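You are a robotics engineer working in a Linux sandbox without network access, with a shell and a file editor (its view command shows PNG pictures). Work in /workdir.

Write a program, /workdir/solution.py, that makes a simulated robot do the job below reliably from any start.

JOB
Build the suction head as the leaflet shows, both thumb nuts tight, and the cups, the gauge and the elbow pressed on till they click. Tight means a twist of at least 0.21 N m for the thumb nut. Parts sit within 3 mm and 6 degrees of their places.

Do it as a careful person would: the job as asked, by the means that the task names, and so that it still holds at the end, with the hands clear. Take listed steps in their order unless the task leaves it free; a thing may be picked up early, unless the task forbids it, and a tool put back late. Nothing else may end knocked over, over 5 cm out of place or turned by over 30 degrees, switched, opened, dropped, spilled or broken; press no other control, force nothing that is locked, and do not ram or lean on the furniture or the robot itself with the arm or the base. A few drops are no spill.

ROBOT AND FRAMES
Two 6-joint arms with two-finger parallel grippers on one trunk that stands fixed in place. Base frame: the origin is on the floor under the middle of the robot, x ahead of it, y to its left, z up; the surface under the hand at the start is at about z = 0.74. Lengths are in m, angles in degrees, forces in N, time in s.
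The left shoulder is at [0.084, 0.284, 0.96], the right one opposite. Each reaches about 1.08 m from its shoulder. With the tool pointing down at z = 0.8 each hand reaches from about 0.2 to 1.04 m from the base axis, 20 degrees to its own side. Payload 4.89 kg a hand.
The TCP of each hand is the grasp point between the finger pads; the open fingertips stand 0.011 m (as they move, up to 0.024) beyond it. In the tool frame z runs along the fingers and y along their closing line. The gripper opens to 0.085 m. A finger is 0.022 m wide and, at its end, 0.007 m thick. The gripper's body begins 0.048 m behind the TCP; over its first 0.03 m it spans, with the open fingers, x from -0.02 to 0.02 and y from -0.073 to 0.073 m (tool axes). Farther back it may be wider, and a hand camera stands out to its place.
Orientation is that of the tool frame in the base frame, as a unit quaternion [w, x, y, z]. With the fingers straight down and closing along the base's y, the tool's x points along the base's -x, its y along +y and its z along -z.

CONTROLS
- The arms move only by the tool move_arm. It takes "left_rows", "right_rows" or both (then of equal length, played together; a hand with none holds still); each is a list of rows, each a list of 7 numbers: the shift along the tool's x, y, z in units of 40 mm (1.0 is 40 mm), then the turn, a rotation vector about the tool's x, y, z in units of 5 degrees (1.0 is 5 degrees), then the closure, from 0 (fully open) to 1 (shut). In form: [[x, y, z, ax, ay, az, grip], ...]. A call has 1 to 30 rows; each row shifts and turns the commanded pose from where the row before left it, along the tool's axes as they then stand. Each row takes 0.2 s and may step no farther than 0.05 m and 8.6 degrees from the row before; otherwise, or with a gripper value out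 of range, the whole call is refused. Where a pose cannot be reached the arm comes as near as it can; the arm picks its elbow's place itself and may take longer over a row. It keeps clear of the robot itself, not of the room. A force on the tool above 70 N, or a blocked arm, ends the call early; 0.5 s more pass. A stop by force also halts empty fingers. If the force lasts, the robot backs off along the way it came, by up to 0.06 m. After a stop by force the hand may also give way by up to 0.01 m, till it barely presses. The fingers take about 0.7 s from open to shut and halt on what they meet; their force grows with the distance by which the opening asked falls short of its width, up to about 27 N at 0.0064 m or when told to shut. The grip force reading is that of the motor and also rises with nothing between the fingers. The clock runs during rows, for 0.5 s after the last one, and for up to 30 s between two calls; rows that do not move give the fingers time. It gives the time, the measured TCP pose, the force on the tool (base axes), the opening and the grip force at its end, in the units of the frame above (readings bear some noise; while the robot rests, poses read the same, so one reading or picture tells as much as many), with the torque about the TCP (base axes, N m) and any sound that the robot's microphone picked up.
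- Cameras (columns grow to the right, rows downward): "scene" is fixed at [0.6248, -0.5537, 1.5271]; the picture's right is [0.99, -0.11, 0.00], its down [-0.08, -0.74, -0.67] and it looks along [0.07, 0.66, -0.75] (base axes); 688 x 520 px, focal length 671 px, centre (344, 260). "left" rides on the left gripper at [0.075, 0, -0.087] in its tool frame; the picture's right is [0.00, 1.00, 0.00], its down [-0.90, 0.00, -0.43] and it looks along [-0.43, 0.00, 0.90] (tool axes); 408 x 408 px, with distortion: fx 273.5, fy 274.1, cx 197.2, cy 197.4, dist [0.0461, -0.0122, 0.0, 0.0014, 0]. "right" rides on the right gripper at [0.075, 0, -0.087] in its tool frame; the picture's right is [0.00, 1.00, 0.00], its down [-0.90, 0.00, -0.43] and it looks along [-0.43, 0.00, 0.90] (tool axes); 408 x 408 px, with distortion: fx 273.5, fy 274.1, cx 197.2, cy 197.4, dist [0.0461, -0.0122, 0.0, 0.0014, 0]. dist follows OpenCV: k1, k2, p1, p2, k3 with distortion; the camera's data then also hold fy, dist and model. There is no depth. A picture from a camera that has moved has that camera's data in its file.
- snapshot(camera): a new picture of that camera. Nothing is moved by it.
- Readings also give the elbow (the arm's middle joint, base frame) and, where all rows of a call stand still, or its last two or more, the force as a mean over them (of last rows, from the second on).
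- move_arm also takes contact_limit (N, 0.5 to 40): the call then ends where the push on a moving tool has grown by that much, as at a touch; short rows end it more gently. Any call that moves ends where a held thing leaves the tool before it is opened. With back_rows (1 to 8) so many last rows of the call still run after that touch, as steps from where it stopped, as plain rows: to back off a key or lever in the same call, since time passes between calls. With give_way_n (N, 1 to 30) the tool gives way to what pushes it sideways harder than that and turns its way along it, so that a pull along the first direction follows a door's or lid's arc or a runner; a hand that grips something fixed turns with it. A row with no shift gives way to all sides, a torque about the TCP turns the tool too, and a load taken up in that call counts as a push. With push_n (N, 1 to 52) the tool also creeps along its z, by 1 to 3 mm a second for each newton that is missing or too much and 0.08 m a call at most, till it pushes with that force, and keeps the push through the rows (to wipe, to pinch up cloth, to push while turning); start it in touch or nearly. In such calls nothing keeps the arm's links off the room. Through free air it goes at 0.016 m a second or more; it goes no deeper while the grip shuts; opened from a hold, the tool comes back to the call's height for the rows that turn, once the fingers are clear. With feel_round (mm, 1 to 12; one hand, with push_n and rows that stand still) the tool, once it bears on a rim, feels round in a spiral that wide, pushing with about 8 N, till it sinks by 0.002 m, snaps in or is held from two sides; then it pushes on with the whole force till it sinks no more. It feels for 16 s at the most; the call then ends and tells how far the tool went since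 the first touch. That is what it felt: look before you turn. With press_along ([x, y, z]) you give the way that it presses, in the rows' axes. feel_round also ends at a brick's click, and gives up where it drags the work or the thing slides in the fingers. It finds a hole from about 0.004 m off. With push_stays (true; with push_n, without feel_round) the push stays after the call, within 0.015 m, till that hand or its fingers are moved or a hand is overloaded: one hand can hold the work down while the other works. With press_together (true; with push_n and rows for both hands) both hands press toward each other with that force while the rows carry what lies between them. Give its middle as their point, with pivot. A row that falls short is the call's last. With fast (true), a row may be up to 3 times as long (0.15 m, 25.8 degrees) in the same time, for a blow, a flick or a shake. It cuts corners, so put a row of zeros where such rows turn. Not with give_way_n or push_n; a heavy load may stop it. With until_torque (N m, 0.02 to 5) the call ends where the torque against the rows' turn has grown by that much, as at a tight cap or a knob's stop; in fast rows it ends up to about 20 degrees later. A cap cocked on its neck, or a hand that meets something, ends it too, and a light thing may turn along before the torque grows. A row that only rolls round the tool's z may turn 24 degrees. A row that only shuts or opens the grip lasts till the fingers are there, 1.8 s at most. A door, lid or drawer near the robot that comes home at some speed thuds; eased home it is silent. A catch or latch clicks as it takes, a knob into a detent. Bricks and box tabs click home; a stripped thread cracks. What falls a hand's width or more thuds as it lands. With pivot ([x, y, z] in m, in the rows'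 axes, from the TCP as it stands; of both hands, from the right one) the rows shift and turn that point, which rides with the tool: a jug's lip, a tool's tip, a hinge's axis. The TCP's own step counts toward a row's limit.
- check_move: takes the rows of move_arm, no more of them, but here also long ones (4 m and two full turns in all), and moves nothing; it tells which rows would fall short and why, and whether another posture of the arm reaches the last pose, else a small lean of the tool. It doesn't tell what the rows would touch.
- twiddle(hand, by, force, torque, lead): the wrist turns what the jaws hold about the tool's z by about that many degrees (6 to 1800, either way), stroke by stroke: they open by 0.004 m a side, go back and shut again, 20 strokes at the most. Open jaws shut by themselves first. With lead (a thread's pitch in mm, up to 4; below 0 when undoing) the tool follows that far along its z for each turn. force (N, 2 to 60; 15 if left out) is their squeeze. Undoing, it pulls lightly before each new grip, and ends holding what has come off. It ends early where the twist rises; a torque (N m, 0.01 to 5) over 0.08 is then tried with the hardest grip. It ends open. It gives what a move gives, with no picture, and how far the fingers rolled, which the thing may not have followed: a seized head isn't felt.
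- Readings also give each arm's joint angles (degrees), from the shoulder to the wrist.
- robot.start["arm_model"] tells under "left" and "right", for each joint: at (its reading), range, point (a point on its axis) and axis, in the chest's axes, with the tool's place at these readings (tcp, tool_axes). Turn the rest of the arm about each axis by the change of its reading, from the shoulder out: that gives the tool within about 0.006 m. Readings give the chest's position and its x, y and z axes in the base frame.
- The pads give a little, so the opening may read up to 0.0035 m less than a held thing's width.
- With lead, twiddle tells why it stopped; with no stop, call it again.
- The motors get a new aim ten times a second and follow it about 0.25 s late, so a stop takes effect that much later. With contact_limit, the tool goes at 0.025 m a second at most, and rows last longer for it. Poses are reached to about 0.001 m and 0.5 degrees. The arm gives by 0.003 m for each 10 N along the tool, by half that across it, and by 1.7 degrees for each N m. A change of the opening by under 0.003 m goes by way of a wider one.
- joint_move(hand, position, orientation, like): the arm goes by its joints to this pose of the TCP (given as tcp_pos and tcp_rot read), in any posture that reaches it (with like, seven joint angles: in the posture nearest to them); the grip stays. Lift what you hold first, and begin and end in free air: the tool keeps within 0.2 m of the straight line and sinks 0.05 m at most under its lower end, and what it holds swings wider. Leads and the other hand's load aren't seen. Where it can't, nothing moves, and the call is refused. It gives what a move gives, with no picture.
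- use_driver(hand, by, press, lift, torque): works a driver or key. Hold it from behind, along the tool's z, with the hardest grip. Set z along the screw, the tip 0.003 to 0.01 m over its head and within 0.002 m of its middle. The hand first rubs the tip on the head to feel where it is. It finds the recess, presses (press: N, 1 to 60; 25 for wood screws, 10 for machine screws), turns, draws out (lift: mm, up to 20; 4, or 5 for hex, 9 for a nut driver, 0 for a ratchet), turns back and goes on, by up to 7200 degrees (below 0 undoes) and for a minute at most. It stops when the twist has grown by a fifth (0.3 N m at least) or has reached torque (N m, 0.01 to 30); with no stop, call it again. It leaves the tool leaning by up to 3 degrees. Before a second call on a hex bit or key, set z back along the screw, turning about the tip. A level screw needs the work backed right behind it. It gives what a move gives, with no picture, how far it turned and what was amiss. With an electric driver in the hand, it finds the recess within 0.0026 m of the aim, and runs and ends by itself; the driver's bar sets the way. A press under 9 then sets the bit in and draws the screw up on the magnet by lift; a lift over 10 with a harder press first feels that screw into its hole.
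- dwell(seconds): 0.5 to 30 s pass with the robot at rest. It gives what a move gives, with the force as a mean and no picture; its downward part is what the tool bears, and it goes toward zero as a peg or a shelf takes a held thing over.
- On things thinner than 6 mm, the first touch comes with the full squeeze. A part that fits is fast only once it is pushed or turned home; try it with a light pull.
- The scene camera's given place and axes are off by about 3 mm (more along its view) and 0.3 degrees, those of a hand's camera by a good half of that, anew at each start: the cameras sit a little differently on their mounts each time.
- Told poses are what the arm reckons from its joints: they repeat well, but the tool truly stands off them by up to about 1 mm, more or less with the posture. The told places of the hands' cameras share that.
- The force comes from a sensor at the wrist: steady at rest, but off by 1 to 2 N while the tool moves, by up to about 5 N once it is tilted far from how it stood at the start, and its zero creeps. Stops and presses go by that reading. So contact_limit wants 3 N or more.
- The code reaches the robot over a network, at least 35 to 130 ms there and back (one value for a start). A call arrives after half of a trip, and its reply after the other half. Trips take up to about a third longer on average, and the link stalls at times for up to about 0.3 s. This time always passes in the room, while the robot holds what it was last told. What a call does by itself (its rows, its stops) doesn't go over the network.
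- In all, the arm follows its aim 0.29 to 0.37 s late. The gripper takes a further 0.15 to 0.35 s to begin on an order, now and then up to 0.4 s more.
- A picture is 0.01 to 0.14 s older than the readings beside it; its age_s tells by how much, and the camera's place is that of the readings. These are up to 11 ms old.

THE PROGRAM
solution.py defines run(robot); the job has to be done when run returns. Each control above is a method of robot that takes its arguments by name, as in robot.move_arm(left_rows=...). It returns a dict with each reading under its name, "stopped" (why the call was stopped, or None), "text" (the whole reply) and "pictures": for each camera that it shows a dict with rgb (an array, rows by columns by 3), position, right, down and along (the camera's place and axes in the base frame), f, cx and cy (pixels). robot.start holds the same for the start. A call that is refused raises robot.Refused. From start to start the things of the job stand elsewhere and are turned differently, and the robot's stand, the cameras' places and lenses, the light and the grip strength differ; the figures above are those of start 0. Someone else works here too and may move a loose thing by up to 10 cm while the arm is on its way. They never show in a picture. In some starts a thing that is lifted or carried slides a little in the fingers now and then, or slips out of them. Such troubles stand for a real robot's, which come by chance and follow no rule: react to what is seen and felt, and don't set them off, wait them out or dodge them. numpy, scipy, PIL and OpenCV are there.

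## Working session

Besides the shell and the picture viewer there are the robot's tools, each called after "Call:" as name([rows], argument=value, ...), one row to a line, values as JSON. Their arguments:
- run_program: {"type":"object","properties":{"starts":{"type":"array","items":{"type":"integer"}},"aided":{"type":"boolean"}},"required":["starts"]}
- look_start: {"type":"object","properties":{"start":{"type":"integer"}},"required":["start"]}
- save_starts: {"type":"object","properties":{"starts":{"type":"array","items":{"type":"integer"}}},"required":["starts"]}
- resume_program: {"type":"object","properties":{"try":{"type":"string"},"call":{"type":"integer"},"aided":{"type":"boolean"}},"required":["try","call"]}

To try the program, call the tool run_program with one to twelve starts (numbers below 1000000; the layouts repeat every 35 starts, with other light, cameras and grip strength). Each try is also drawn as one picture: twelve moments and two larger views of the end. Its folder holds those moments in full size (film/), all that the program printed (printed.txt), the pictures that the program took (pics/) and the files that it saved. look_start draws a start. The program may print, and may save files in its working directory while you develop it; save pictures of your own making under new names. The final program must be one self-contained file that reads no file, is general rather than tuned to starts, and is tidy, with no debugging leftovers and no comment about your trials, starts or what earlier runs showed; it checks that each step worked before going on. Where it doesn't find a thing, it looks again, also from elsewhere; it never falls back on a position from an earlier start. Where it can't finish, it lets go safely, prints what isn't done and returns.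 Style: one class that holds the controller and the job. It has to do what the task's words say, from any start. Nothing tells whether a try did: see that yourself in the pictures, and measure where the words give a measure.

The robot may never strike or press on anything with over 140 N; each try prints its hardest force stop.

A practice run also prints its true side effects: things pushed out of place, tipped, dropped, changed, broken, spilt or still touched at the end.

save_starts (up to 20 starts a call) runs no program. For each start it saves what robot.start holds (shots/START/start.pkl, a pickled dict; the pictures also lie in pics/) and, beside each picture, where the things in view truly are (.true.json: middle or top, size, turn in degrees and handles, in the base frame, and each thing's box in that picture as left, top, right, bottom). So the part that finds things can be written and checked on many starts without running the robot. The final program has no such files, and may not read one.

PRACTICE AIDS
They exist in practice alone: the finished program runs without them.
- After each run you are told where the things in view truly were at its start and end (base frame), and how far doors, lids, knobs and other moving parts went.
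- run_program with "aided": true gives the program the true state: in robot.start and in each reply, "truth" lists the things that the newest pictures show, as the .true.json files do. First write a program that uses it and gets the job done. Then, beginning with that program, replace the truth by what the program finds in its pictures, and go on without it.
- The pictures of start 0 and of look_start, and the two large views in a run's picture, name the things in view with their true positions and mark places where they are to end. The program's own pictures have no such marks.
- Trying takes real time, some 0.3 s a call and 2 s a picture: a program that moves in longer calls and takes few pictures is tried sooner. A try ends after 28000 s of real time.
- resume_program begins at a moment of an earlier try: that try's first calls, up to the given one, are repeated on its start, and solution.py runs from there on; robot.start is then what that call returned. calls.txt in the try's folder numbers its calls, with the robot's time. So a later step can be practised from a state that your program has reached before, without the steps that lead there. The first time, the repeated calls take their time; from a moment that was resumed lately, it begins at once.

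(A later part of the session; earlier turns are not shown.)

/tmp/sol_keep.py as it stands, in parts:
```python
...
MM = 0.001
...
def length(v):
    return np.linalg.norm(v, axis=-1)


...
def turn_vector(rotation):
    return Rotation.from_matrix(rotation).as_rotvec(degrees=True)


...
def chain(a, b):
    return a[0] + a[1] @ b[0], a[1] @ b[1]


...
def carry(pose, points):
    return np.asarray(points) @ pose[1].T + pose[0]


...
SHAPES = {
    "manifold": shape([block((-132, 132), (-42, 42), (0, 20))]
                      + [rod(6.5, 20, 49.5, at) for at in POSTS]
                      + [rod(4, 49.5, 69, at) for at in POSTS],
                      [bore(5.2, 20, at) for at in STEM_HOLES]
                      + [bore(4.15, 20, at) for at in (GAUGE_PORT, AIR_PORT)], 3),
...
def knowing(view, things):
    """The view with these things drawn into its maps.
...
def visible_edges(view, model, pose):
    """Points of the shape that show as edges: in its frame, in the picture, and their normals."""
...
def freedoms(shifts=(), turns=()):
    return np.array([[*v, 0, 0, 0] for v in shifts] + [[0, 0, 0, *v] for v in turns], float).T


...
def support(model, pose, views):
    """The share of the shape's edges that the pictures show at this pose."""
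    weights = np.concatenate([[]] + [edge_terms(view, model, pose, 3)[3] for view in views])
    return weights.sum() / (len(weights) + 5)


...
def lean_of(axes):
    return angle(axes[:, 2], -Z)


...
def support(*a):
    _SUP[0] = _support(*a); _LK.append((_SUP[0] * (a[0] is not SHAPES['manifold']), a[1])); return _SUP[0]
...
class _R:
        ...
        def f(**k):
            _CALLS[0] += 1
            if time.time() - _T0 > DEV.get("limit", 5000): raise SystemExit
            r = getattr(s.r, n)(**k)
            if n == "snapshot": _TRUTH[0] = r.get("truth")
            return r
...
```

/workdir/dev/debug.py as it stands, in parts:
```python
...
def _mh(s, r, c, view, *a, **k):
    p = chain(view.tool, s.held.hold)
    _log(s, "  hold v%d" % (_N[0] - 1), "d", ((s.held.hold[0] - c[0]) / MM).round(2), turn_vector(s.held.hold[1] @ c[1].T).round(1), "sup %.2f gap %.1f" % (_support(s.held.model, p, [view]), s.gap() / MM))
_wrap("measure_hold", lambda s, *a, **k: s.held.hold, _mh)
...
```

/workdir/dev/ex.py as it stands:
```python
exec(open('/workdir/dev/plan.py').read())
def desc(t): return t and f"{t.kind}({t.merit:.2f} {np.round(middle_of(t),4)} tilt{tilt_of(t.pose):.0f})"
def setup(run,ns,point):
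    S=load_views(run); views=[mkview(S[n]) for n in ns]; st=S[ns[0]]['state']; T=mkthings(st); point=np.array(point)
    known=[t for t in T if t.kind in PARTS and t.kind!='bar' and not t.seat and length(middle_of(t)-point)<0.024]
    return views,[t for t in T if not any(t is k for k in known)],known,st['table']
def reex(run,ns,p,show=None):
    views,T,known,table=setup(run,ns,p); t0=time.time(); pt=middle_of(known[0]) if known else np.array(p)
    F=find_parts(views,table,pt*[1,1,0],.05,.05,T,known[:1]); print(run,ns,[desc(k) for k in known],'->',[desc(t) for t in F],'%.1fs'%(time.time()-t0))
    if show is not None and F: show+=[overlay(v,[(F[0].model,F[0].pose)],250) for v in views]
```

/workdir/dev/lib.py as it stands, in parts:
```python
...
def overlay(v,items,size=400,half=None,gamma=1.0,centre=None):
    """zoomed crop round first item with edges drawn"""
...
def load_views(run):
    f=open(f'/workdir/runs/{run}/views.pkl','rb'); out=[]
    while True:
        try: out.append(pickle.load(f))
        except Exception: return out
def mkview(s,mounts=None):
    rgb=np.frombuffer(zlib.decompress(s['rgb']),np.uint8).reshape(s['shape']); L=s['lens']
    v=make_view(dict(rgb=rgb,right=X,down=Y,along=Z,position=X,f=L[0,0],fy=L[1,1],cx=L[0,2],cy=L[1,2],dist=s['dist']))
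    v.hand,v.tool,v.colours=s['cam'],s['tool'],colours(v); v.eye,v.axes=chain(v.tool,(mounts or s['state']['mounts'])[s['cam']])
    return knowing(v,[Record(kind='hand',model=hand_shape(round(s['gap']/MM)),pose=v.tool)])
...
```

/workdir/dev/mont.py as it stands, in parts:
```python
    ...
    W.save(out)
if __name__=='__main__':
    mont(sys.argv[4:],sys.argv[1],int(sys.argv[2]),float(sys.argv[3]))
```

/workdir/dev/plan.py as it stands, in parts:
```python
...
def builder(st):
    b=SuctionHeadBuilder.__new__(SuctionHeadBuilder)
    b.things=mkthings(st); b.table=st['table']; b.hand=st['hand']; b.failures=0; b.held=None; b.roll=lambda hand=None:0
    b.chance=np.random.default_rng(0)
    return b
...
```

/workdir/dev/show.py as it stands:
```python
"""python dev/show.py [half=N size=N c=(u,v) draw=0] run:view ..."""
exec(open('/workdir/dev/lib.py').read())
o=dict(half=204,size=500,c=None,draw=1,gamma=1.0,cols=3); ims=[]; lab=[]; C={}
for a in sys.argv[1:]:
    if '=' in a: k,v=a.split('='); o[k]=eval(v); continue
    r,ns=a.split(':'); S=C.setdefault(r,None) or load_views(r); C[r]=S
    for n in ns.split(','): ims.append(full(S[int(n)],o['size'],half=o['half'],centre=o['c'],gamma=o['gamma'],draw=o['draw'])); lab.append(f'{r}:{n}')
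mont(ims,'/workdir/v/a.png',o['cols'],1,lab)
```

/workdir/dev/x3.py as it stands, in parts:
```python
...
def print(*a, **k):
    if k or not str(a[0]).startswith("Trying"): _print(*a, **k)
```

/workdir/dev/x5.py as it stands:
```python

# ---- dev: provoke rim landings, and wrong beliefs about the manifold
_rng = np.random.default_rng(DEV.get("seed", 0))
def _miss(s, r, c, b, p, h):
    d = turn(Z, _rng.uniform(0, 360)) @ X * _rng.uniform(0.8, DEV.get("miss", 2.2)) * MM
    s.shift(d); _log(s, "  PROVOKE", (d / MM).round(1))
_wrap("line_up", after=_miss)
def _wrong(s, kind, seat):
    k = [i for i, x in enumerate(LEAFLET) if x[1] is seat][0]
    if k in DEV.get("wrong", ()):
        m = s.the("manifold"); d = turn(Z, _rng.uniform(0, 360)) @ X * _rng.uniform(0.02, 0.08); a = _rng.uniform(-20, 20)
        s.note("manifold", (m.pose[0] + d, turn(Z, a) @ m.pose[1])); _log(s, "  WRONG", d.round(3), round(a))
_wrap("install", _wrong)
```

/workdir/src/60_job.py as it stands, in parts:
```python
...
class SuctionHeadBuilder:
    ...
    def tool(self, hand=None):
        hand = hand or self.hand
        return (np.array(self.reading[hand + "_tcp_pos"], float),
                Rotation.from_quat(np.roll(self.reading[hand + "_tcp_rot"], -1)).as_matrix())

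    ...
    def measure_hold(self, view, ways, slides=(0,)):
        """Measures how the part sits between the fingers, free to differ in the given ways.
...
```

Call:
run_program(starts=[39,43,46,53,66,76])

```text
start 39: the program ran to its end; ended at 1035 s after 609 calls; force stops 0; side effects: none; picture: runs/025_start39/film.png
truly, at the start (base frame, m): vacuum manifold middle [0.821, -0.065, 0.774], turned -75.0 degrees; brass stem middle [0.826, 0.212, 0.783], turned -76.0 degrees; nylon sleeve middle [0.942, -0.431, 0.752], turned 148.0 degrees; brass stem middle [0.841, 0.154, 0.783], turned -76.0 degrees; nylon sleeve middle [0.688, -0.054, 0.752], turned 47.0 degrees; brass stem middle [0.884, 0.227, 0.783], turned -76.0 degrees; nylon sleeve middle [0.633, -0.118, 0.752], turned -50.0 degrees; brass stem middle [0.899, 0.169, 0.783], turned -76.0 degrees; nylon sleeve middle [0.677, -0.256, 0.752], turned -139.0 degrees; clamp bar middle [0.971, -0.126, 0.757], turned -90.0 degrees; suction cup middle [0.727, -0.552, 0.752], turned -111.0 degrees; suction cup middle [0.666, -0.355, 0.752], turned -39.0 degrees; suction cup middle [0.843, -0.251, 0.752], turned 101.0 degrees; suction cup middle [1.035, -0.343, 0.752], turned -90.0 degrees; thumb nut middle [0.831, -0.347, 0.755], turned 13.0 degrees; thumb nut middle [0.787, -0.429, 0.755], turned 41.0 degrees
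truly, at the end (base frame, m): vacuum manifold middle [0.82, -0.066, 0.774], turned -75.0 degrees; brass stem middle [0.847, -0.081, 0.784], turned -60.0 degrees; brass stem middle [0.824, 0.003, 0.784], turned -90.0 degrees; clamp bar middle [0.842, -0.06, 0.793], turned -75.0 degrees; suction cup middle [0.858, -0.124, 0.824], turned -81.0 degrees; suction cup middle [0.847, -0.081, 0.824], turned -25.0 degrees; suction cup middle [0.824, 0.003, 0.824], turned 116.0 degrees; suction cup middle [0.836, -0.039, 0.824], turned -75.0 degrees; thumb nut middle [0.811, 0.052, 0.803], turned 23.0 degrees; thumb nut middle [0.871, -0.172, 0.803], turned 36.0 degrees; vacuum gauge middle [0.787, -0.029, 0.768], turned 23.0 degrees; air elbow middle [0.804, -0.116, 0.766], turned -75.0 degrees
Trying again: the manifold is not where it was.
Trying again: the manifold is not where it was.
Trying again: the cup is not on its seat.

start 43: the program ran to its end; ended at 364 s after 195 calls; force stops 0; side effects: sh sleeve3 is still touched; picture: runs/025_start43/film.png
truly, at the start (base frame, m): vacuum manifold middle [0.894, 0.072, 0.774], turned -94.0 degrees; brass stem middle [0.812, 0.473, 0.783], turned -120.0 degrees; nylon sleeve middle [0.958, -0.249, 0.76], turned 147.0 degrees; brass stem middle [0.782, 0.421, 0.783], turned -120.0 degrees; nylon sleeve middle [0.73, -0.23, 0.752], turned -41.0 degrees; brass stem middle [0.864, 0.443, 0.783], turned -120.0 degrees; nylon sleeve middle [0.796, -0.008, 0.752], turned -133.0 degrees; brass stem middle [0.834, 0.391, 0.783], turned -120.0 degrees; nylon sleeve middle [1.036, -0.042, 0.752], turned 171.0 degrees; clamp bar middle [0.985, 0.1, 0.757], turned -90.0 degrees; suction cup middle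 [0.735, 0.12, 0.752], turned 79.0 degrees; suction cup middle [0.724, 0.009, 0.752], turned -58.0 degrees; suction cup middle [0.713, -0.077, 0.752], turned 72.0 degrees; suction cup middle [0.889, -0.223, 0.76], turned 173.0 degrees; thumb nut middle [0.904, -0.11, 0.756], turned 87.0 degrees; thumb nut middle [0.804, -0.315, 0.747], turned -94.0 degrees
truly, at the end (base frame, m): vacuum manifold middle [0.894, 0.072, 0.774], turned -94.0 degrees; brass stem middle [0.912, 0.004, 0.784], turned 117.0 degrees; nylon sleeve middle [0.958, -0.249, 0.76], turned 147.0 degrees; brass stem middle [0.914, 0.048, 0.784], turned -33.0 degrees; brass stem middle [0.918, 0.093, 0.784], turned -82.0 degrees; nylon sleeve middle [0.921, 0.137, 0.778], turned -127.0 degrees; brass stem middle [0.921, 0.137, 0.784], turned -140.0 degrees; nylon sleeve middle [0.915, 0.092, 0.902], turned 130.0 degrees; clamp bar middle [0.985, 0.1, 0.757], turned -90.0 degrees; suction cup middle [0.735, 0.12, 0.752], turned 79.0 degrees; suction cup middle [0.724, 0.009, 0.752], turned -58.0 degrees; suction cup middle [0.889, -0.223, 0.76], turned 173.0 degrees; thumb nut middle [0.804, -0.315, 0.747], turned -94.0 degrees; vacuum gauge middle [0.766, 0.177, 0.76], turned -102.0 degrees; air elbow middle [0.967, 0.393, 0.747], turned -58.0 degrees; bar rest middle [0.985, 0.1, 0.747], turned -90.0 degrees
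Trying again: the manifold is not where it was.
Trying again: the sleeve did not go in.
Trying again: the sleeve can not be put down as it is held.
Trying again: the sleeve can not be put down as it is held.
Trying again: the sleeve can not be put down as it is held.
Trying again: the sleeve can not be put down as it is held.
Trying again: the sleeve can not be put down as it is held.
Trying again: the sleeve can not be put down as it is held.
Trying again: the sleeve can not be put down as it is held.
Trying again: the sleeve can not be put down as it is held.
Trying again: the sleeve can not be put down as it is held.
Trying again: the sleeve can not be put down as it is held.
Not done: sleeve, sleeve, sleeve, bar, nut, nut, cup, cup, cup, cup, gauge, elbow
While clearing the hands: the sleeve can not be put down as it is held.

start 46: the program ran to its end; ended at 1072 s after 602 calls; force stops 0; side effects: none; picture: runs/025_start46/film.png
truly, at the start (base frame, m): vacuum manifold middle [0.614, 0.048, 0.774], turned 146.0 degrees; brass stem middle [0.707, 0.283, 0.783], turned -82.0 degrees; nylon sleeve middle [0.9, -0.218, 0.752], turned -39.0 degrees; brass stem middle [0.715, 0.223, 0.783], turned -82.0 degrees; nylon sleeve middle [0.608, -0.256, 0.76], turned -143.0 degrees; brass stem middle [0.766, 0.291, 0.783], turned -82.0 degrees; nylon sleeve middle [0.746, -0.341, 0.76], turned 59.0 degrees; brass stem middle [0.775, 0.231, 0.783], turned -82.0 degrees; nylon sleeve middle [0.534, -0.169, 0.752], turned 170.0 degrees; clamp bar middle [0.792, -0.047, 0.757], turned -89.0 degrees; suction cup middle [0.761, -0.396, 0.752], turned -166.0 degrees; suction cup middle [0.525, -0.217, 0.752], turned -123.0 degrees; suction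 cup middle [0.852, -0.182, 0.752], turned 59.0 degrees; suction cup middle [0.688, -0.313, 0.76], turned -155.0 degrees; thumb nut middle [0.668, -0.424, 0.747], turned 146.0 degrees; thumb nut middle [0.669, -0.12, 0.747], turned -52.0 degrees
truly, at the end (base frame, m): vacuum manifold middle [0.614, 0.047, 0.774], turned 146.0 degrees; brass stem middle [0.584, 0.041, 0.784], turned 40.0 degrees; nylon sleeve middle [0.584, 0.041, 0.778], turned -44.0 degrees; brass stem middle [0.656, -0.008, 0.784], turned -96.0 degrees; nylon sleeve middle [0.62, 0.017, 0.778], turned -125.0 degrees; brass stem middle [0.547, 0.066, 0.784], turned -134.0 degrees; nylon sleeve middle [0.547, 0.066, 0.778], turned 56.0 degrees; brass stem middle [0.62, 0.016, 0.784], turned -79.0 degrees; nylon sleeve middle [0.656, -0.008, 0.778], turned 149.0 degrees; clamp bar middle [0.602, 0.03, 0.793], turned -34.0 degrees; suction cup middle [0.547, 0.066, 0.824], turned -126.0 degrees; suction cup middle [0.656, -0.008, 0.824], turned -97.0 degrees; suction cup middle [0.584, 0.041, 0.824], turned 84.0 degrees; suction cup middle [0.62, 0.016, 0.824], turned 154.0 degrees; thumb nut middle [0.505, 0.094, 0.803], turned -179.0 degrees; vacuum gauge middle [0.663, 0.041, 0.768], turned -67.0 degrees
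Trying again: the manifold is not where it was.
Trying again: the sleeve did not go in.
Trying again: the manifold is not where it was.

start 53: the program ran to its end; ended at 1276 s after 709 calls; force stops 0; side effects: none; picture: runs/025_start53/film.png
truly, at the start (base frame, m): vacuum manifold middle [0.834, -0.041, 0.774], turned -92.0 degrees; brass stem middle [0.71, 0.228, 0.783], turned -89.0 degrees; nylon sleeve middle [0.969, -0.251, 0.752], turned 47.0 degrees; brass stem middle [0.711, 0.168, 0.783], turned -89.0 degrees; nylon sleeve middle [0.928, -0.34, 0.748], turned 93.0 degrees; brass stem middle [0.77, 0.229, 0.783], turned -89.0 degrees; nylon sleeve middle [0.758, -0.062, 0.752], turned -43.0 degrees; brass stem middle [0.771, 0.169, 0.783], turned -89.0 degrees; nylon sleeve middle [0.927, -0.224, 0.752], turned 61.0 degrees; clamp bar middle [0.966, -0.042, 0.757], turned -94.0 degrees; suction cup middle [0.808, -0.451, 0.752], turned 53.0 degrees; suction cup middle [1.038, -0.378, 0.752], turned -66.0 degrees; suction cup middle [0.715, -0.214, 0.752], turned 58.0 degrees; suction cup middle [0.659, -0.467, 0.752], turned -130.0 degrees; thumb nut middle [0.656, -0.289, 0.747], turned -87.0 degrees; thumb nut middle [0.727, -0.118, 0.747], turned -32.0 degrees
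truly, at the end (base frame, m): vacuum manifold middle [0.833, -0.041, 0.774], turned -93.0 degrees; brass stem middle [0.851, -0.108, 0.784], turned -108.0 degrees; nylon sleeve middle [0.854, -0.064, 0.778], turned 60.0 degrees; brass stem middle [0.856, -0.02, 0.784], turned -78.0 degrees; nylon sleeve middle [0.852, -0.108, 0.778], turned 42.0 degrees; brass stem middle [0.854, -0.064, 0.784], turned -52.0 degrees; nylon sleeve middle [0.857, 0.024, 0.778], turned -47.0 degrees; brass stem middle [0.858, 0.024, 0.784], turned -92.0 degrees; nylon sleeve middle [0.856, -0.02, 0.778], turned 70.0 degrees; clamp bar middle [0.854, -0.043, 0.793], turned -93.0 degrees; suction cup middle [0.854, -0.064, 0.824], turned 81.0 degrees; suction cup middle [0.856, -0.02, 0.824], turned -115.0 degrees; suction cup middle [0.858, 0.024, 0.824], turned 69.0 degrees; suction cup middle [0.851, -0.108, 0.824], turned -104.0 degrees; thumb nut middle [0.85, -0.158, 0.803], turned -94.0 degrees; thumb nut middle [0.86, 0.074, 0.803], turned -40.0 degrees
Trying again: the manifold is not where it was.
Trying again: the sleeve has been moved.
Trying again: no sleeve is where it was last seen.
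Trying again: the manifold is not where it was.
Trying again: the manifold is not where it was.

start 66: the program ran to its end; ended at 1469 s after 755 calls; force stops 0; side effects: none; picture: runs/025_start66/film.png
truly, at the start (base frame, m): vacuum manifold middle [0.71, 0.052, 0.774], turned -89.0 degrees; brass stem middle [0.735, 0.399, 0.783], turned -119.0 degrees; nylon sleeve middle [0.717, -0.169, 0.76], turned 91.0 degrees; brass stem middle [0.706, 0.346, 0.783], turned -119.0 degrees; nylon sleeve middle [0.652, -0.222, 0.76], turned -175.0 degrees; brass stem middle [0.787, 0.369, 0.783], turned -119.0 degrees; nylon sleeve middle [0.785, 0.142, 0.752], turned -116.0 degrees; brass stem middle [0.758, 0.317, 0.783], turned -119.0 degrees; nylon sleeve middle [0.795, -0.116, 0.752], turned 77.0 degrees; clamp bar middle [0.863, 0.096, 0.757], turned -92.0 degrees; suction cup middle [0.572, -0.05, 0.752], turned 143.0 degrees; suction cup middle [0.572, 0.047, 0.752], turned -74.0 degrees; suction cup middle [0.578, -0.341, 0.752], turned -7.0 degrees; suction cup middle [0.541, -0.149, 0.752], turned -154.0 degrees; thumb nut middle [0.86, -0.173, 0.747], turned 140.0 degrees; thumb nut middle [0.845, -0.095, 0.747], turned -154.0 degrees
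truly, at the end (base frame, m): vacuum manifold middle [0.708, 0.052, 0.774], turned -89.0 degrees; brass stem middle [0.73, 0.031, 0.784], turned -147.0 degrees; nylon sleeve middle [0.73, 0.031, 0.778], turned 160.0 degrees; brass stem middle [0.73, 0.075, 0.784], turned -147.0 degrees; nylon sleeve middle [0.732, -0.013, 0.778], turned -158.0 degrees; brass stem middle [0.732, -0.014, 0.784], turned -80.0 degrees; nylon sleeve middle [0.729, 0.118, 0.778], turned -144.0 degrees; brass stem middle [0.73, 0.119, 0.784], turned -135.0 degrees; nylon sleeve middle [0.731, 0.075, 0.778], turned 92.0 degrees; clamp bar middle [0.73, 0.052, 0.793], turned -89.0 degrees; suction cup middle [0.73, 0.075, 0.824], turned -137.0 degrees; suction cup middle [0.73, 0.119, 0.824], turned -74.0 degrees; suction cup middle [0.732, -0.014, 0.824], turned 11.0 degrees; suction cup middle [0.73, 0.031, 0.824], turned -109.0 degrees; thumb nut middle [0.732, -0.063, 0.803], turned 77.0 degrees; thumb nut middle [0.728, 0.169, 0.803], turned -161.0 degrees
Trying again: the manifold is not where it was.
Trying again: the stem slipped out of the fingers.
Trying again: the stem is not on its seat.
Trying again: no sleeve is where it was last seen.
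Trying again: the sleeve slipped out of the fingers.
Trying again: the sleeve is not on its seat.
Trying again: the manifold is not where it was.

start 76: the program ran to its end; ended at 1219 s after 709 calls; force stops 0; side effects: none; picture: runs/025_start76/film.png
truly, at the start (base frame, m): vacuum manifold middle [0.653, 0.004, 0.774], turned -90.0 degrees; brass stem middle [0.572, 0.289, 0.783], turned -96.0 degrees; nylon sleeve middle [0.73, 0.013, 0.752], turned -66.0 degrees; brass stem middle [0.566, 0.23, 0.783], turned -96.0 degrees; nylon sleeve middle [0.85, -0.136, 0.752], turned 15.0 degrees; brass stem middle [0.632, 0.283, 0.783], turned -96.0 degrees; nylon sleeve middle [0.798, -0.258, 0.752], turned 17.0 degrees; brass stem middle [0.625, 0.223, 0.783], turned -96.0 degrees; nylon sleeve middle [0.728, -0.467, 0.752], turned 105.0 degrees; clamp bar middle [0.81, 0.038, 0.757], turned -95.0 degrees; suction cup middle [0.708, -0.164, 0.752], turned 73.0 degrees; suction cup middle [0.58, -0.344, 0.76], turned -41.0 degrees; suction cup middle [0.607, -0.164, 0.752], turned -83.0 degrees; suction cup middle [0.901, -0.244, 0.752], turned -4.0 degrees; thumb nut middle [0.749, -0.246, 0.755], turned -145.0 degrees; thumb nut middle [0.715, -0.391, 0.751], turned 147.0 degrees
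truly, at the end (base frame, m): vacuum manifold middle [0.658, 0.005, 0.774], turned -89.0 degrees; brass stem middle [0.682, -0.061, 0.784], turned -135.0 degrees; nylon sleeve middle [0.678, 0.071, 0.778], turned -40.0 degrees; brass stem middle [0.68, 0.027, 0.784], turned -101.0 degrees; nylon sleeve middle [0.68, 0.028, 0.778], turned 20.0 degrees; brass stem middle [0.68, -0.017, 0.784], turned -73.0 degrees; nylon sleeve middle [0.681, -0.017, 0.778], turned 40.0 degrees; brass stem middle [0.678, 0.071, 0.784], turned -108.0 degrees; nylon sleeve middle [0.681, -0.061, 0.778], turned 149.0 degrees; clamp bar middle [0.68, 0.005, 0.793], turned -89.0 degrees; suction cup middle [0.678, 0.071, 0.824], turned 90.0 degrees; suction cup middle [0.682, -0.061, 0.824], turned -25.0 degrees; suction cup middle [0.68, 0.027, 0.824], turned 6.0 degrees; suction cup middle [0.68, -0.017, 0.824], turned 13.0 degrees; thumb nut middle [0.677, 0.121, 0.803], turned -137.0 degrees; thumb nut middle [0.683, -0.111, 0.803], turned 156.0 degrees
Trying again: the manifold is not where it was.
Trying again: the manifold is not where it was.
Trying again: the cup is not on its seat.
```

```bash
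cd /workdir; sed -n '/STEP 5/,$p' runs/025_start43/log.txt | head -20 | cut -c1-240;  for d in runs/025_*; do awk -v d=$(basename $d) '/STEP/{st=$7} /lowered/{lo=$0; sub(/^[^]]*\] *lowered */,"",lo); sub(/\].*/,"",lo); n=split(lo,a," "); h=a[n]} /push_n.: 8/{x=$0; sub(/.*went/,"",x); y=x; sub(/ M .*/,"",y); if ($0 ~ /feel/) printf(" FEEL%s %s", y, ($0 ~ /stopped/)?"":"TIMEOUT"); else printf("\n%s %s h=%s push%s", substr(d,10), st, h, y)}' $d/log.txt; done | sed 's/  */ /g' | cut -c1-190
```

```text
[160 t295 r480] == STEP 5 sleeve
[165 t306 r488]  examine v63 right sleeve(0.68 [ 1.0362 -0.0424  0.752 ] tilt0) [-0.1  0.5  0. ] new: []
[165 t306 r489]  move right cost 6.25 lean 35->35 open 0.030 to seat
[170 t313 r495]   hold v64 d [-1.07 -0.14  0.74] [ 0. -0.  0.] sup 0.56 gap 15.6
[170 t313 r495]   picked pres 0.73 [ 0.  -0.5  1.2] grip 39.3
[173 t318 r501]   hold v65 d [ 5.86  0.33 -2.64] [ 0.  26.8 -0. ] sup 0.72 gap 15.6
[173 t318 r501]   refit v65 manifold [ 0.5  -0.08] -0.16 sup 0.61
[175 t321 r504]   lined [ 0.47  0.29 59.18] [ 0.16 -0.19  0.05]
[176 t322 r504]   PROVOKE [1.8 0.4 0. ]
[177 t324 r507]   lowered [ 2.08  0.08 52.26] [2.1, 1.0, 2.2] stop
[178 t326 r509]    play {'push_n': 8} went [-0.4  0.3 -0.6] F [1.2, 0.9, 6.9] M -0.14  []
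[179 t329 r514]    play {'push_n': 8, 'feel_round': 4} went [-1.6  0.3 -9.7] F [1.9, 1.0, 2.4] M -0.13 stopped in row 2 (right hand): it sank and bears again, or is held from two sides; the commanded pose is now t []
[180 t330 r516]   lowered [-0.29  0.07 41.92] [1.7, 1.2, 2.3] stop
[181 t332 r518]    play {'push_n': 8} went [ 0.3  0.6 -0.2] F [0.3, 0.7, 7.6] M -0.14  []
[182 t349 r540]    play {'push_n': 8, 'feel_round': 4} went [ 0.3 -1.5  0.1] F [0.7, 1.1, 8.1] M -0.11  []
[182 t349 r540] TROUBLE v66 pres0.73 RuntimeError: the sleeve did not go in ['install', 'advance', 'deliver', 'insert']
[185 t354 r546] TROUBLE v66 pres0.73 RuntimeError: the sleeve can not be put down as it is held ['install', 'advance', 'deliver']
[186 t355 r547] TROUBLE v66 pres0.73 RuntimeError: the sleeve can not be put down as it is held ['install', 'advance', 'deliver']
[187 t356 r548] TROUBLE v66 pres0.73 RuntimeError: the sleeve can not be put down as it is held ['install', 'advance', 'deliver']
[188 t357 r549] TROUBLE v66 pres0.73 RuntimeError: the sleeve can not be put down as it is held ['install', 'advance', 'deliver']

43 stem h=10.23 push [ 0.3 -0.1 -7.4] F [0.7, 2.0, 1.8]
43 stem h=9.79 push [ 0.5 0. -11.4] F [-3.4, 0.3, 7.4]
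43 sleeve h=52.26 push [-0.4 0.3 -0.6] F [1.2, 0.9, 6.9] FEEL [-1.6 0.3 -9.7] F [1.9, 1.0, 2.4] 
43 sleeve h=41.92 push [ 0.3 0.6 -0.2] F [0.3, 0.7, 7.6] FEEL [ 0.3 -1.5 0.1] F [0.7, 1.1, 8.1] TIMEOUT
46 stem h=11.07 push [ 0.1 -0.1 0. ] F [-1.2, 1.0, 7.3] FEEL [ -1.6 2. -13.1] F [0.1, 0.3, 1.0] 
46 stem h=11.42 push [ 0.1 -0.2 0. ] F [-0.6, 0.5, 7.7] FEEL [ -2.3 3. -12.9] F [0.3, 0.4, 1.4] 
46 sleeve h=54.66 push [-0.1 -0.1 -0.1] F [-0.5, 0.0, 8.0] FEEL [-0.4 -1.1 -0.1] F [-0.2, 0.6, 8.2] TIMEOUT
46 nut h=12.62 push [ 0. 0.2 -0.1] F [-0.8, -1.5, 7.1] FEEL [ 2.2 -0.7 -5.2] F [0.9, 0.2, 2.2] 
46 gauge h=10.34 push [-0.3 0. -0.4] F [-2.4, -1.0, 6.4] FEEL [ -0.6 -0.4 -10.3] F [0.8, -0.4, 1.9] 
46 elbow h=13.47 push [ 1.5 0.2 -3.9] F [5.0, -0.1, 1.9]
53 stem h=11.49 push [ 0.2 -0.1 0. ] F [0.0, 0.2, 6.4] FEEL [ 0.1 3.1 -13.7] F [-1.7, 0.3, 2.1] 
53 stem h=9.85 push [ 0. 0.3 -11.2] F [-0.6, 1.6, 2.6]
53 bar h=14.64 push [ 0.7 -0.6 -3.9] F [5.0, 2.1, 4.9]
53 nut h=12.54 push [ 0.5 0.4 -1. ] F [2.7, 4.5, 8.0] FEEL [-0.5 0.2 -5.1] F [0.1, 0.7, 2.9] 
53 elbow h=9.11 push [ 0.2 -0.3 -8.8] F [2.9, 1.2, 2.9]
66 stem h=9.64 push [ -0.2 -0.3 -11.2] F [-0.2, 0.8, 4.5]
66 stem h=9.86 push [ -0.1 -0.5 -10.9] F [0.4, 2.1, 6.3]
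66 stem h=13.87 push [ 0.1 0.3 -0.2] F [0.6, -0.6, 7.3] FEEL [-2.8 2.4 -4.1] F [-0.1, 1.2, 7.4] TIMEOUT
66 stem h=9.75 push [ 0.1 -0.4 0. ] F [-0.1, 1.0, 8.1] FEEL [ -1.7 -0.9 -14.1] F [0.9, -0.9, 0.8] 
66 stem h=11.89 push [ 0.2 -0.2 -0.1] F [-0.6, 0.2, 7.9] FEEL [-0.8 2.7 -2.8] F [-2.7, -0.1, 6.7] TIMEOUT
66 stem h=8.99 push [ 0. 0.1 -0.1] F [-2.3, -0.5, 7.7] FEEL [ -2. 3.4 -10.9] F [-0.5, -1.6, 1.0] 
66 nut h=11.36 push [-0.4 0. -4. ] F [-1.8, -1.3, 8.4]
66 gauge h=8.65 push [-0.2 -0.1 -8.7] F [1.7, 1.6, 1.2]
76 sleeve h=54.56 push [ 0.3 0.1 -0.3] F [-0.4, 0.6, 8.5] FEEL [ -1.6 -1.8 -54.8] F [-0.3, 0.1, 1.7] 
76 nut h=12.29 push [ 0. -0.4 -0.5] F [-1.8, -1.6, 7.3] FEEL [-0.8 -1.3 -4.3] F [1.4, 0.7, 1.0] 
76 gauge h=11.66 push [ 0. -0.1 -0.1] F [-1.7, 2.3, 9.4] FEEL [ -1.4 1.5 -11.8] F [1.1, 0.5, 1.7] 
```

```bash
cd /workdir && python dev/show.py size=500 cols=2 025_start43:64,65 && python - <<'EOF'
exec(open('/workdir/dev/ex.py').read())
S=load_views('025_start43')
for n in (64,65):
    s=S[n]; print(lean_of(s['tool'][1]), s['tool'][0], s['tool'][1][:,2], s['tool'][1][:,0], s['state']['held']['hold'])
a=cv2.imread('/workdir/v/a.png'); f=sorted(glob.glob('/workdir/runs/025_start43/film/*'));print(f[-4:])
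b=cv2.resize(cv2.imread(f[-1]),(660,500)); cv2.imwrite('/workdir/v/a.png',np.hstack([a,b]))
EOF
```

```text
34.783068450470594 [ 1.0264 -0.0491  0.7697] [ 0.4821  0.305  -0.8213] [-0.6935 -0.4401 -0.5705] (array([0.0076, 0.    , 0.0309]), array([[-0.8213, -0.0014, -0.5705],
       [-0.0017,  1.    , -0.    ],
       [ 0.5705,  0.001 , -0.8213]]))
34.69551288621695 [0.9047 0.0933 0.8687] [ 0.568  -0.0376 -0.8222] [-0.8205  0.0532 -0.5692] (array([ 0.0065, -0.0001,  0.0316]), array([[-0.8213, -0.0014, -0.5705],
       [-0.0017,  1.    , -0.    ],
       [ 0.5705,  0.001 , -0.8213]]))
['/workdir/runs/025_start43/film/08_230s.png', '/workdir/runs/025_start43/film/09_275s.png', '/workdir/runs/025_start43/film/10_305s.png', '/workdir/runs/025_start43/film/11_364s.png']
```

View /workdir/v/a.png

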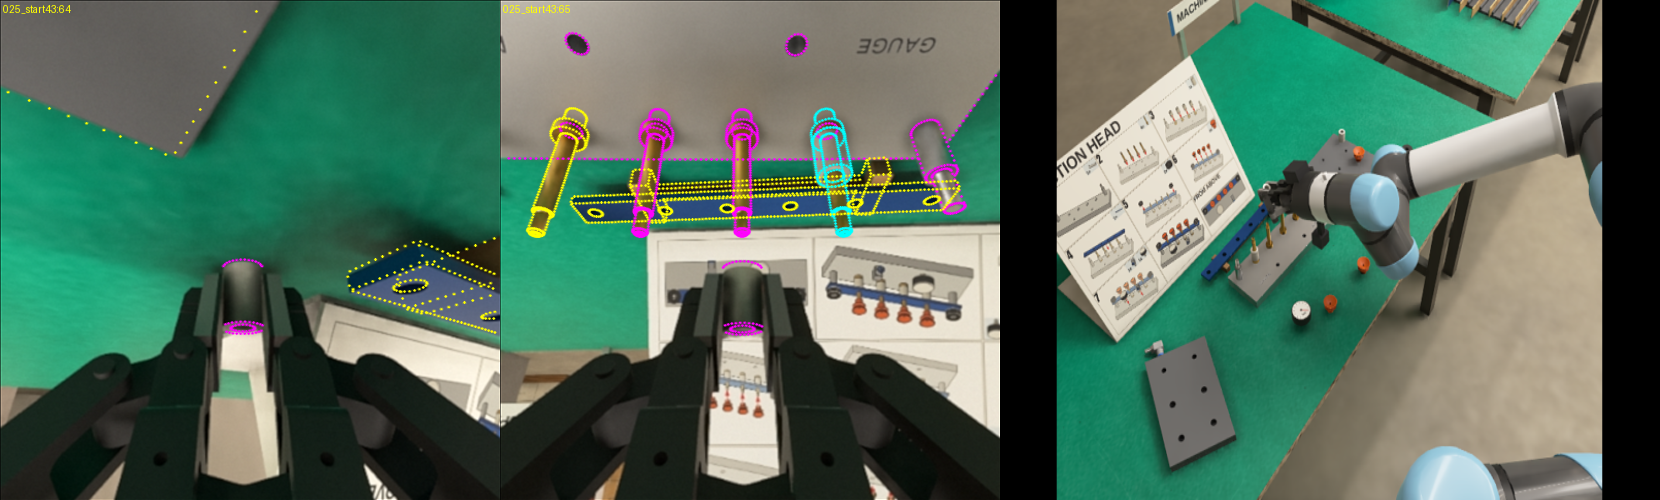

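```bash
cd /workdir && python - <<'EOF'
import re,glob,numpy as np
sups={}
for f in sorted(glob.glob('runs/01[5-9]_*/log.txt')+glob.glob('runs/02*/log.txt')):
    L=open(f).read().splitlines(); st=''
    for i,l in enumerate(L):
        if 'STEP' in l or 'DROP' in l: st=' '.join(l.split()[5:7])
        m=re.search(r'hold v(\d+) d \[(.*?)\] \[(.*?)\] sup ([\d.]+)',l)
        if m:
            d=np.array(m[2].split(),float); r=np.array(m[3].split(),float); at='pick' if i+1<len(L) and 'picked' in L[i+1] else 'line'
            sups.setdefault((st.split()[-1] if st else '',at),[]).append(float(m[4]))
            if abs(r).max()>3 or (np.linalg.norm(d)>2.5) or float(m[4])<0.36: print(f[5:-8],st,at,m[1],d,r,m[4])
for k,v in sorted(sups.items()): print(k,len(v),np.percentile(v,[0,3,10,50]).round(2))
EOF
```

```text
015_start30 14 cup pick 21 [-2.13  0.24  1.59] [-0. -0. -0.] 0.51
016_start1 16 elbow line 194 [0. 0. 0.] [0. 0. 0.] 0.20
016_start2 16 elbow pick 181 [-0.27 -0.02  0.  ] [-0. -0.  0.] 0.33
016_start2 16 elbow line 182 [ 0.   -0.1   0.03] [ 0. -0. -0.] 0.32
016_start22 16 elbow pick 152 [-0.53 -0.42 -0.  ] [-0.  0. -0.] 0.34
018_start43 16 elbow pick 210 [0.76 0.22 0.  ] [ 0. -0.  0.] 0.35
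018_start44 15 gauge pick 179 [0. 0. 0.] [0. 0. 0.] 0.22
018_start44 15 gauge line 180 [0. 0. 0.] [0. 0. 0.] 0.22
018_start53 12 cup pick 136 [-0.18  0.02  0.15] [ 0. -0. -0.] 0.31
018_start53 12 cup line 137 [ 0.24 -0.47 -1.39] [-0. -0. -0.] 0.33
019_start41 pres0.72 RuntimeError: line 75 [ 2.66 -0.07 -2.22] [-0.  0.  0.] 0.71
019_start59 pres0.60 RuntimeError: pick 39 [ 26.64   1.8  -25.81] [  0.  -59.1  -0. ] 0.45
019_start7 pres0.75 RuntimeError: line 40 [-10.03   0.1   -1.48] [  0.  -15.5  -0. ] 0.46
021_start46 14 cup pick 147 [-4.32 -0.27 -3.5 ] [  0. -15.   0.] 0.74
021_start74 0 stem line 22 [ 0.02 -0.08 11.17] [-0. -0. -0.] 0.45
022_start37 1 stem line 29 [-0.    0.05  7.62] [0. 0. 0.] 0.57
022_start49 3 stem line 40 [-0.01 -0.05  2.73] [-0. -0.  0.] 0.57
025_start43 3 stem line 53 [ 0.51 -0.32  3.06] [-0. -0. -0.] 0.51
025_start43 5 sleeve line 65 [ 5.86  0.33 -2.64] [ 0.  26.8 -0. ] 0.72
025_start53 16 elbow pick 203 [0. 0. 0.] [0. 0. 0.] 0.24
025_start66 3 stem line 78 [ 0.01 -0.16  6.11] [ 0.  0. -0.] 0.42
025_start76 12 cup line 129 [-0.01 -0.24 -5.31] [ 0.  0. -0.] 0.32
('RuntimeError:', 'line') 45 [0.46 0.46 0.49 0.6 ]
('RuntimeError:', 'pick') 69 [0.4  0.47 0.5  0.58]
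('bar', 'line') 46 [0.5  0.6  0.63 0.71]
('bar', 'pick') 52 [0.56 0.61 0.64 0.73]
('cup', 'line') 184 [0.32 0.48 0.55 0.64]
('cup', 'pick') 224 [0.31 0.51 0.57 0.69]
('elbow', 'line') 87 [0.2  0.39 0.46 0.59]
('elbow', 'pick') 108 [0.24 0.36 0.43 0.55]
('gauge', 'line') 47 [0.22 0.46 0.49 0.57]
('gauge', 'pick') 52 [0.22 0.46 0.49 0.6 ]
('nut', 'line') 89 [0.48 0.53 0.56 0.63]
('nut', 'pick') 108 [0.48 0.54 0.55 0.64]
('sleeve', 'line') 190 [0.43 0.49 0.52 0.58]
('sleeve', 'pick') 215 [0.36 0.47 0.5  0.59]
('stem', 'line') 196 [0.36 0.41 0.45 0.55]
('stem', 'pick') 201 [0.4  0.42 0.47 0.57]
```

```bash
cd /workdir && cat > dev/hold.py <<'EOF'
exec(open('/workdir/dev/ex.py').read())
CASES=[('016_start1',194,'line'),('016_start2',181,'pick'),('018_start44',179,'pick'),('018_start53',136,'pick'),('018_start53',137,'line'),('019_start41',75,'line'),('019_start59',39,'pick'),('019_start7',40,'line'),('021_start46',147,'pick'),('025_start43',65,'line'),('025_start53',203,'pick'),('025_start76',129,'line')]
def rehold(s,at):
    b=builder(s['state']); v=mkview(s); h=s['state']['held']; b.held=Record(model=SHAPES[h['kind']],**h)
    before=chain(v.tool,h['hold'])
    if at=='pick': v=knowing(v,b.things); b.measure_hold(v,freedoms([X,Y]))
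    else: b.measure_hold(v,freedoms([Z,v.tool[1][:,1]]),(0,5,-5,10,-10))
    return b,v,before,chain(v.tool,b.held.hold)
if __name__=='__main__':
    ims=[]
    for run,n,at in CASES:
        s=load_views(run)[n]; b,v,p0,p1=rehold(s,at); m=b.held.model
        print(run,n,b.held.kind,at,'sup %.2f n%d -> %.2f n%d'%(support(m,p0,[v]),len(visible_edges(v,m,p0)[0]),support(m,p1,[v]),len(visible_edges(v,m,p1)[0])),((carry(p1,m.middle)-carry(p0,m.middle))/MM).round(1),round(length(turn_vector(p1[1]@p0[1].T))),'gap %.1f'%(s['gap']/MM))
        im=overlay(v,[(m,p0),(m,p1)],380,half=60,gamma=.7); cv2.putText(im,f'{run}:{n}',(4,14),0,.45,(255,255,0)); ims.append(im)
    cv2.imwrite('/workdir/v/a.png',np.vstack([np.hstack(ims[i:i+4]) for i in range(0,12,4)])[...,::-1])
EOF
OMP_NUM_THREADS=1 python dev/hold.py
```

```text
016_start1 194 elbow line sup 0.21 n125 -> 0.58 n124 [-0.  -0.2  5.7] 0 gap 14.8
016_start2 181 elbow pick sup 0.43 n119 -> 0.54 n127 [-0.5  0.4  0. ] 0 gap 15.2
018_start44 179 gauge pick sup 0.22 n201 -> 0.22 n201 [0. 0. 0.] 0 gap 40.0
018_start53 136 cup pick sup 0.30 n97 -> 0.52 n218 [-1.2  0.6 -4.7] 47 gap 26.8
018_start53 137 cup line sup 0.28 n98 -> 0.52 n222 [-2.6  4.8 -2.6] 58 gap 26.8
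019_start41 75 gauge line sup 0.59 n189 -> 0.71 n195 [-0.  -0.1  3.5] 0 gap 39.4
019_start59 39 stem pick sup 0.20 n176 -> 0.28 n175 [0.3 0.8 0. ] 0 gap 6.7
019_start7 40 stem line sup 0.21 n193 -> 0.21 n193 [0. 0. 0.] 0 gap 7.7
021_start46 147 cup pick sup 0.33 n51 -> 0.74 n65 [ 0.1 -1.3  2.1] 15 gap 28.0
025_start43 65 sleeve line sup 0.26 n56 -> 0.72 n68 [-0.9  0.4 -2.5] 27 gap 15.6
025_start53 203 elbow pick sup 0.24 n5 -> 0.24 n5 [0. 0. 0.] 0 gap 35.9
025_start76 129 cup line sup 0.24 n121 -> 0.32 n125 [ 0.2 -0.1  5.3] 0 gap 27.1
```

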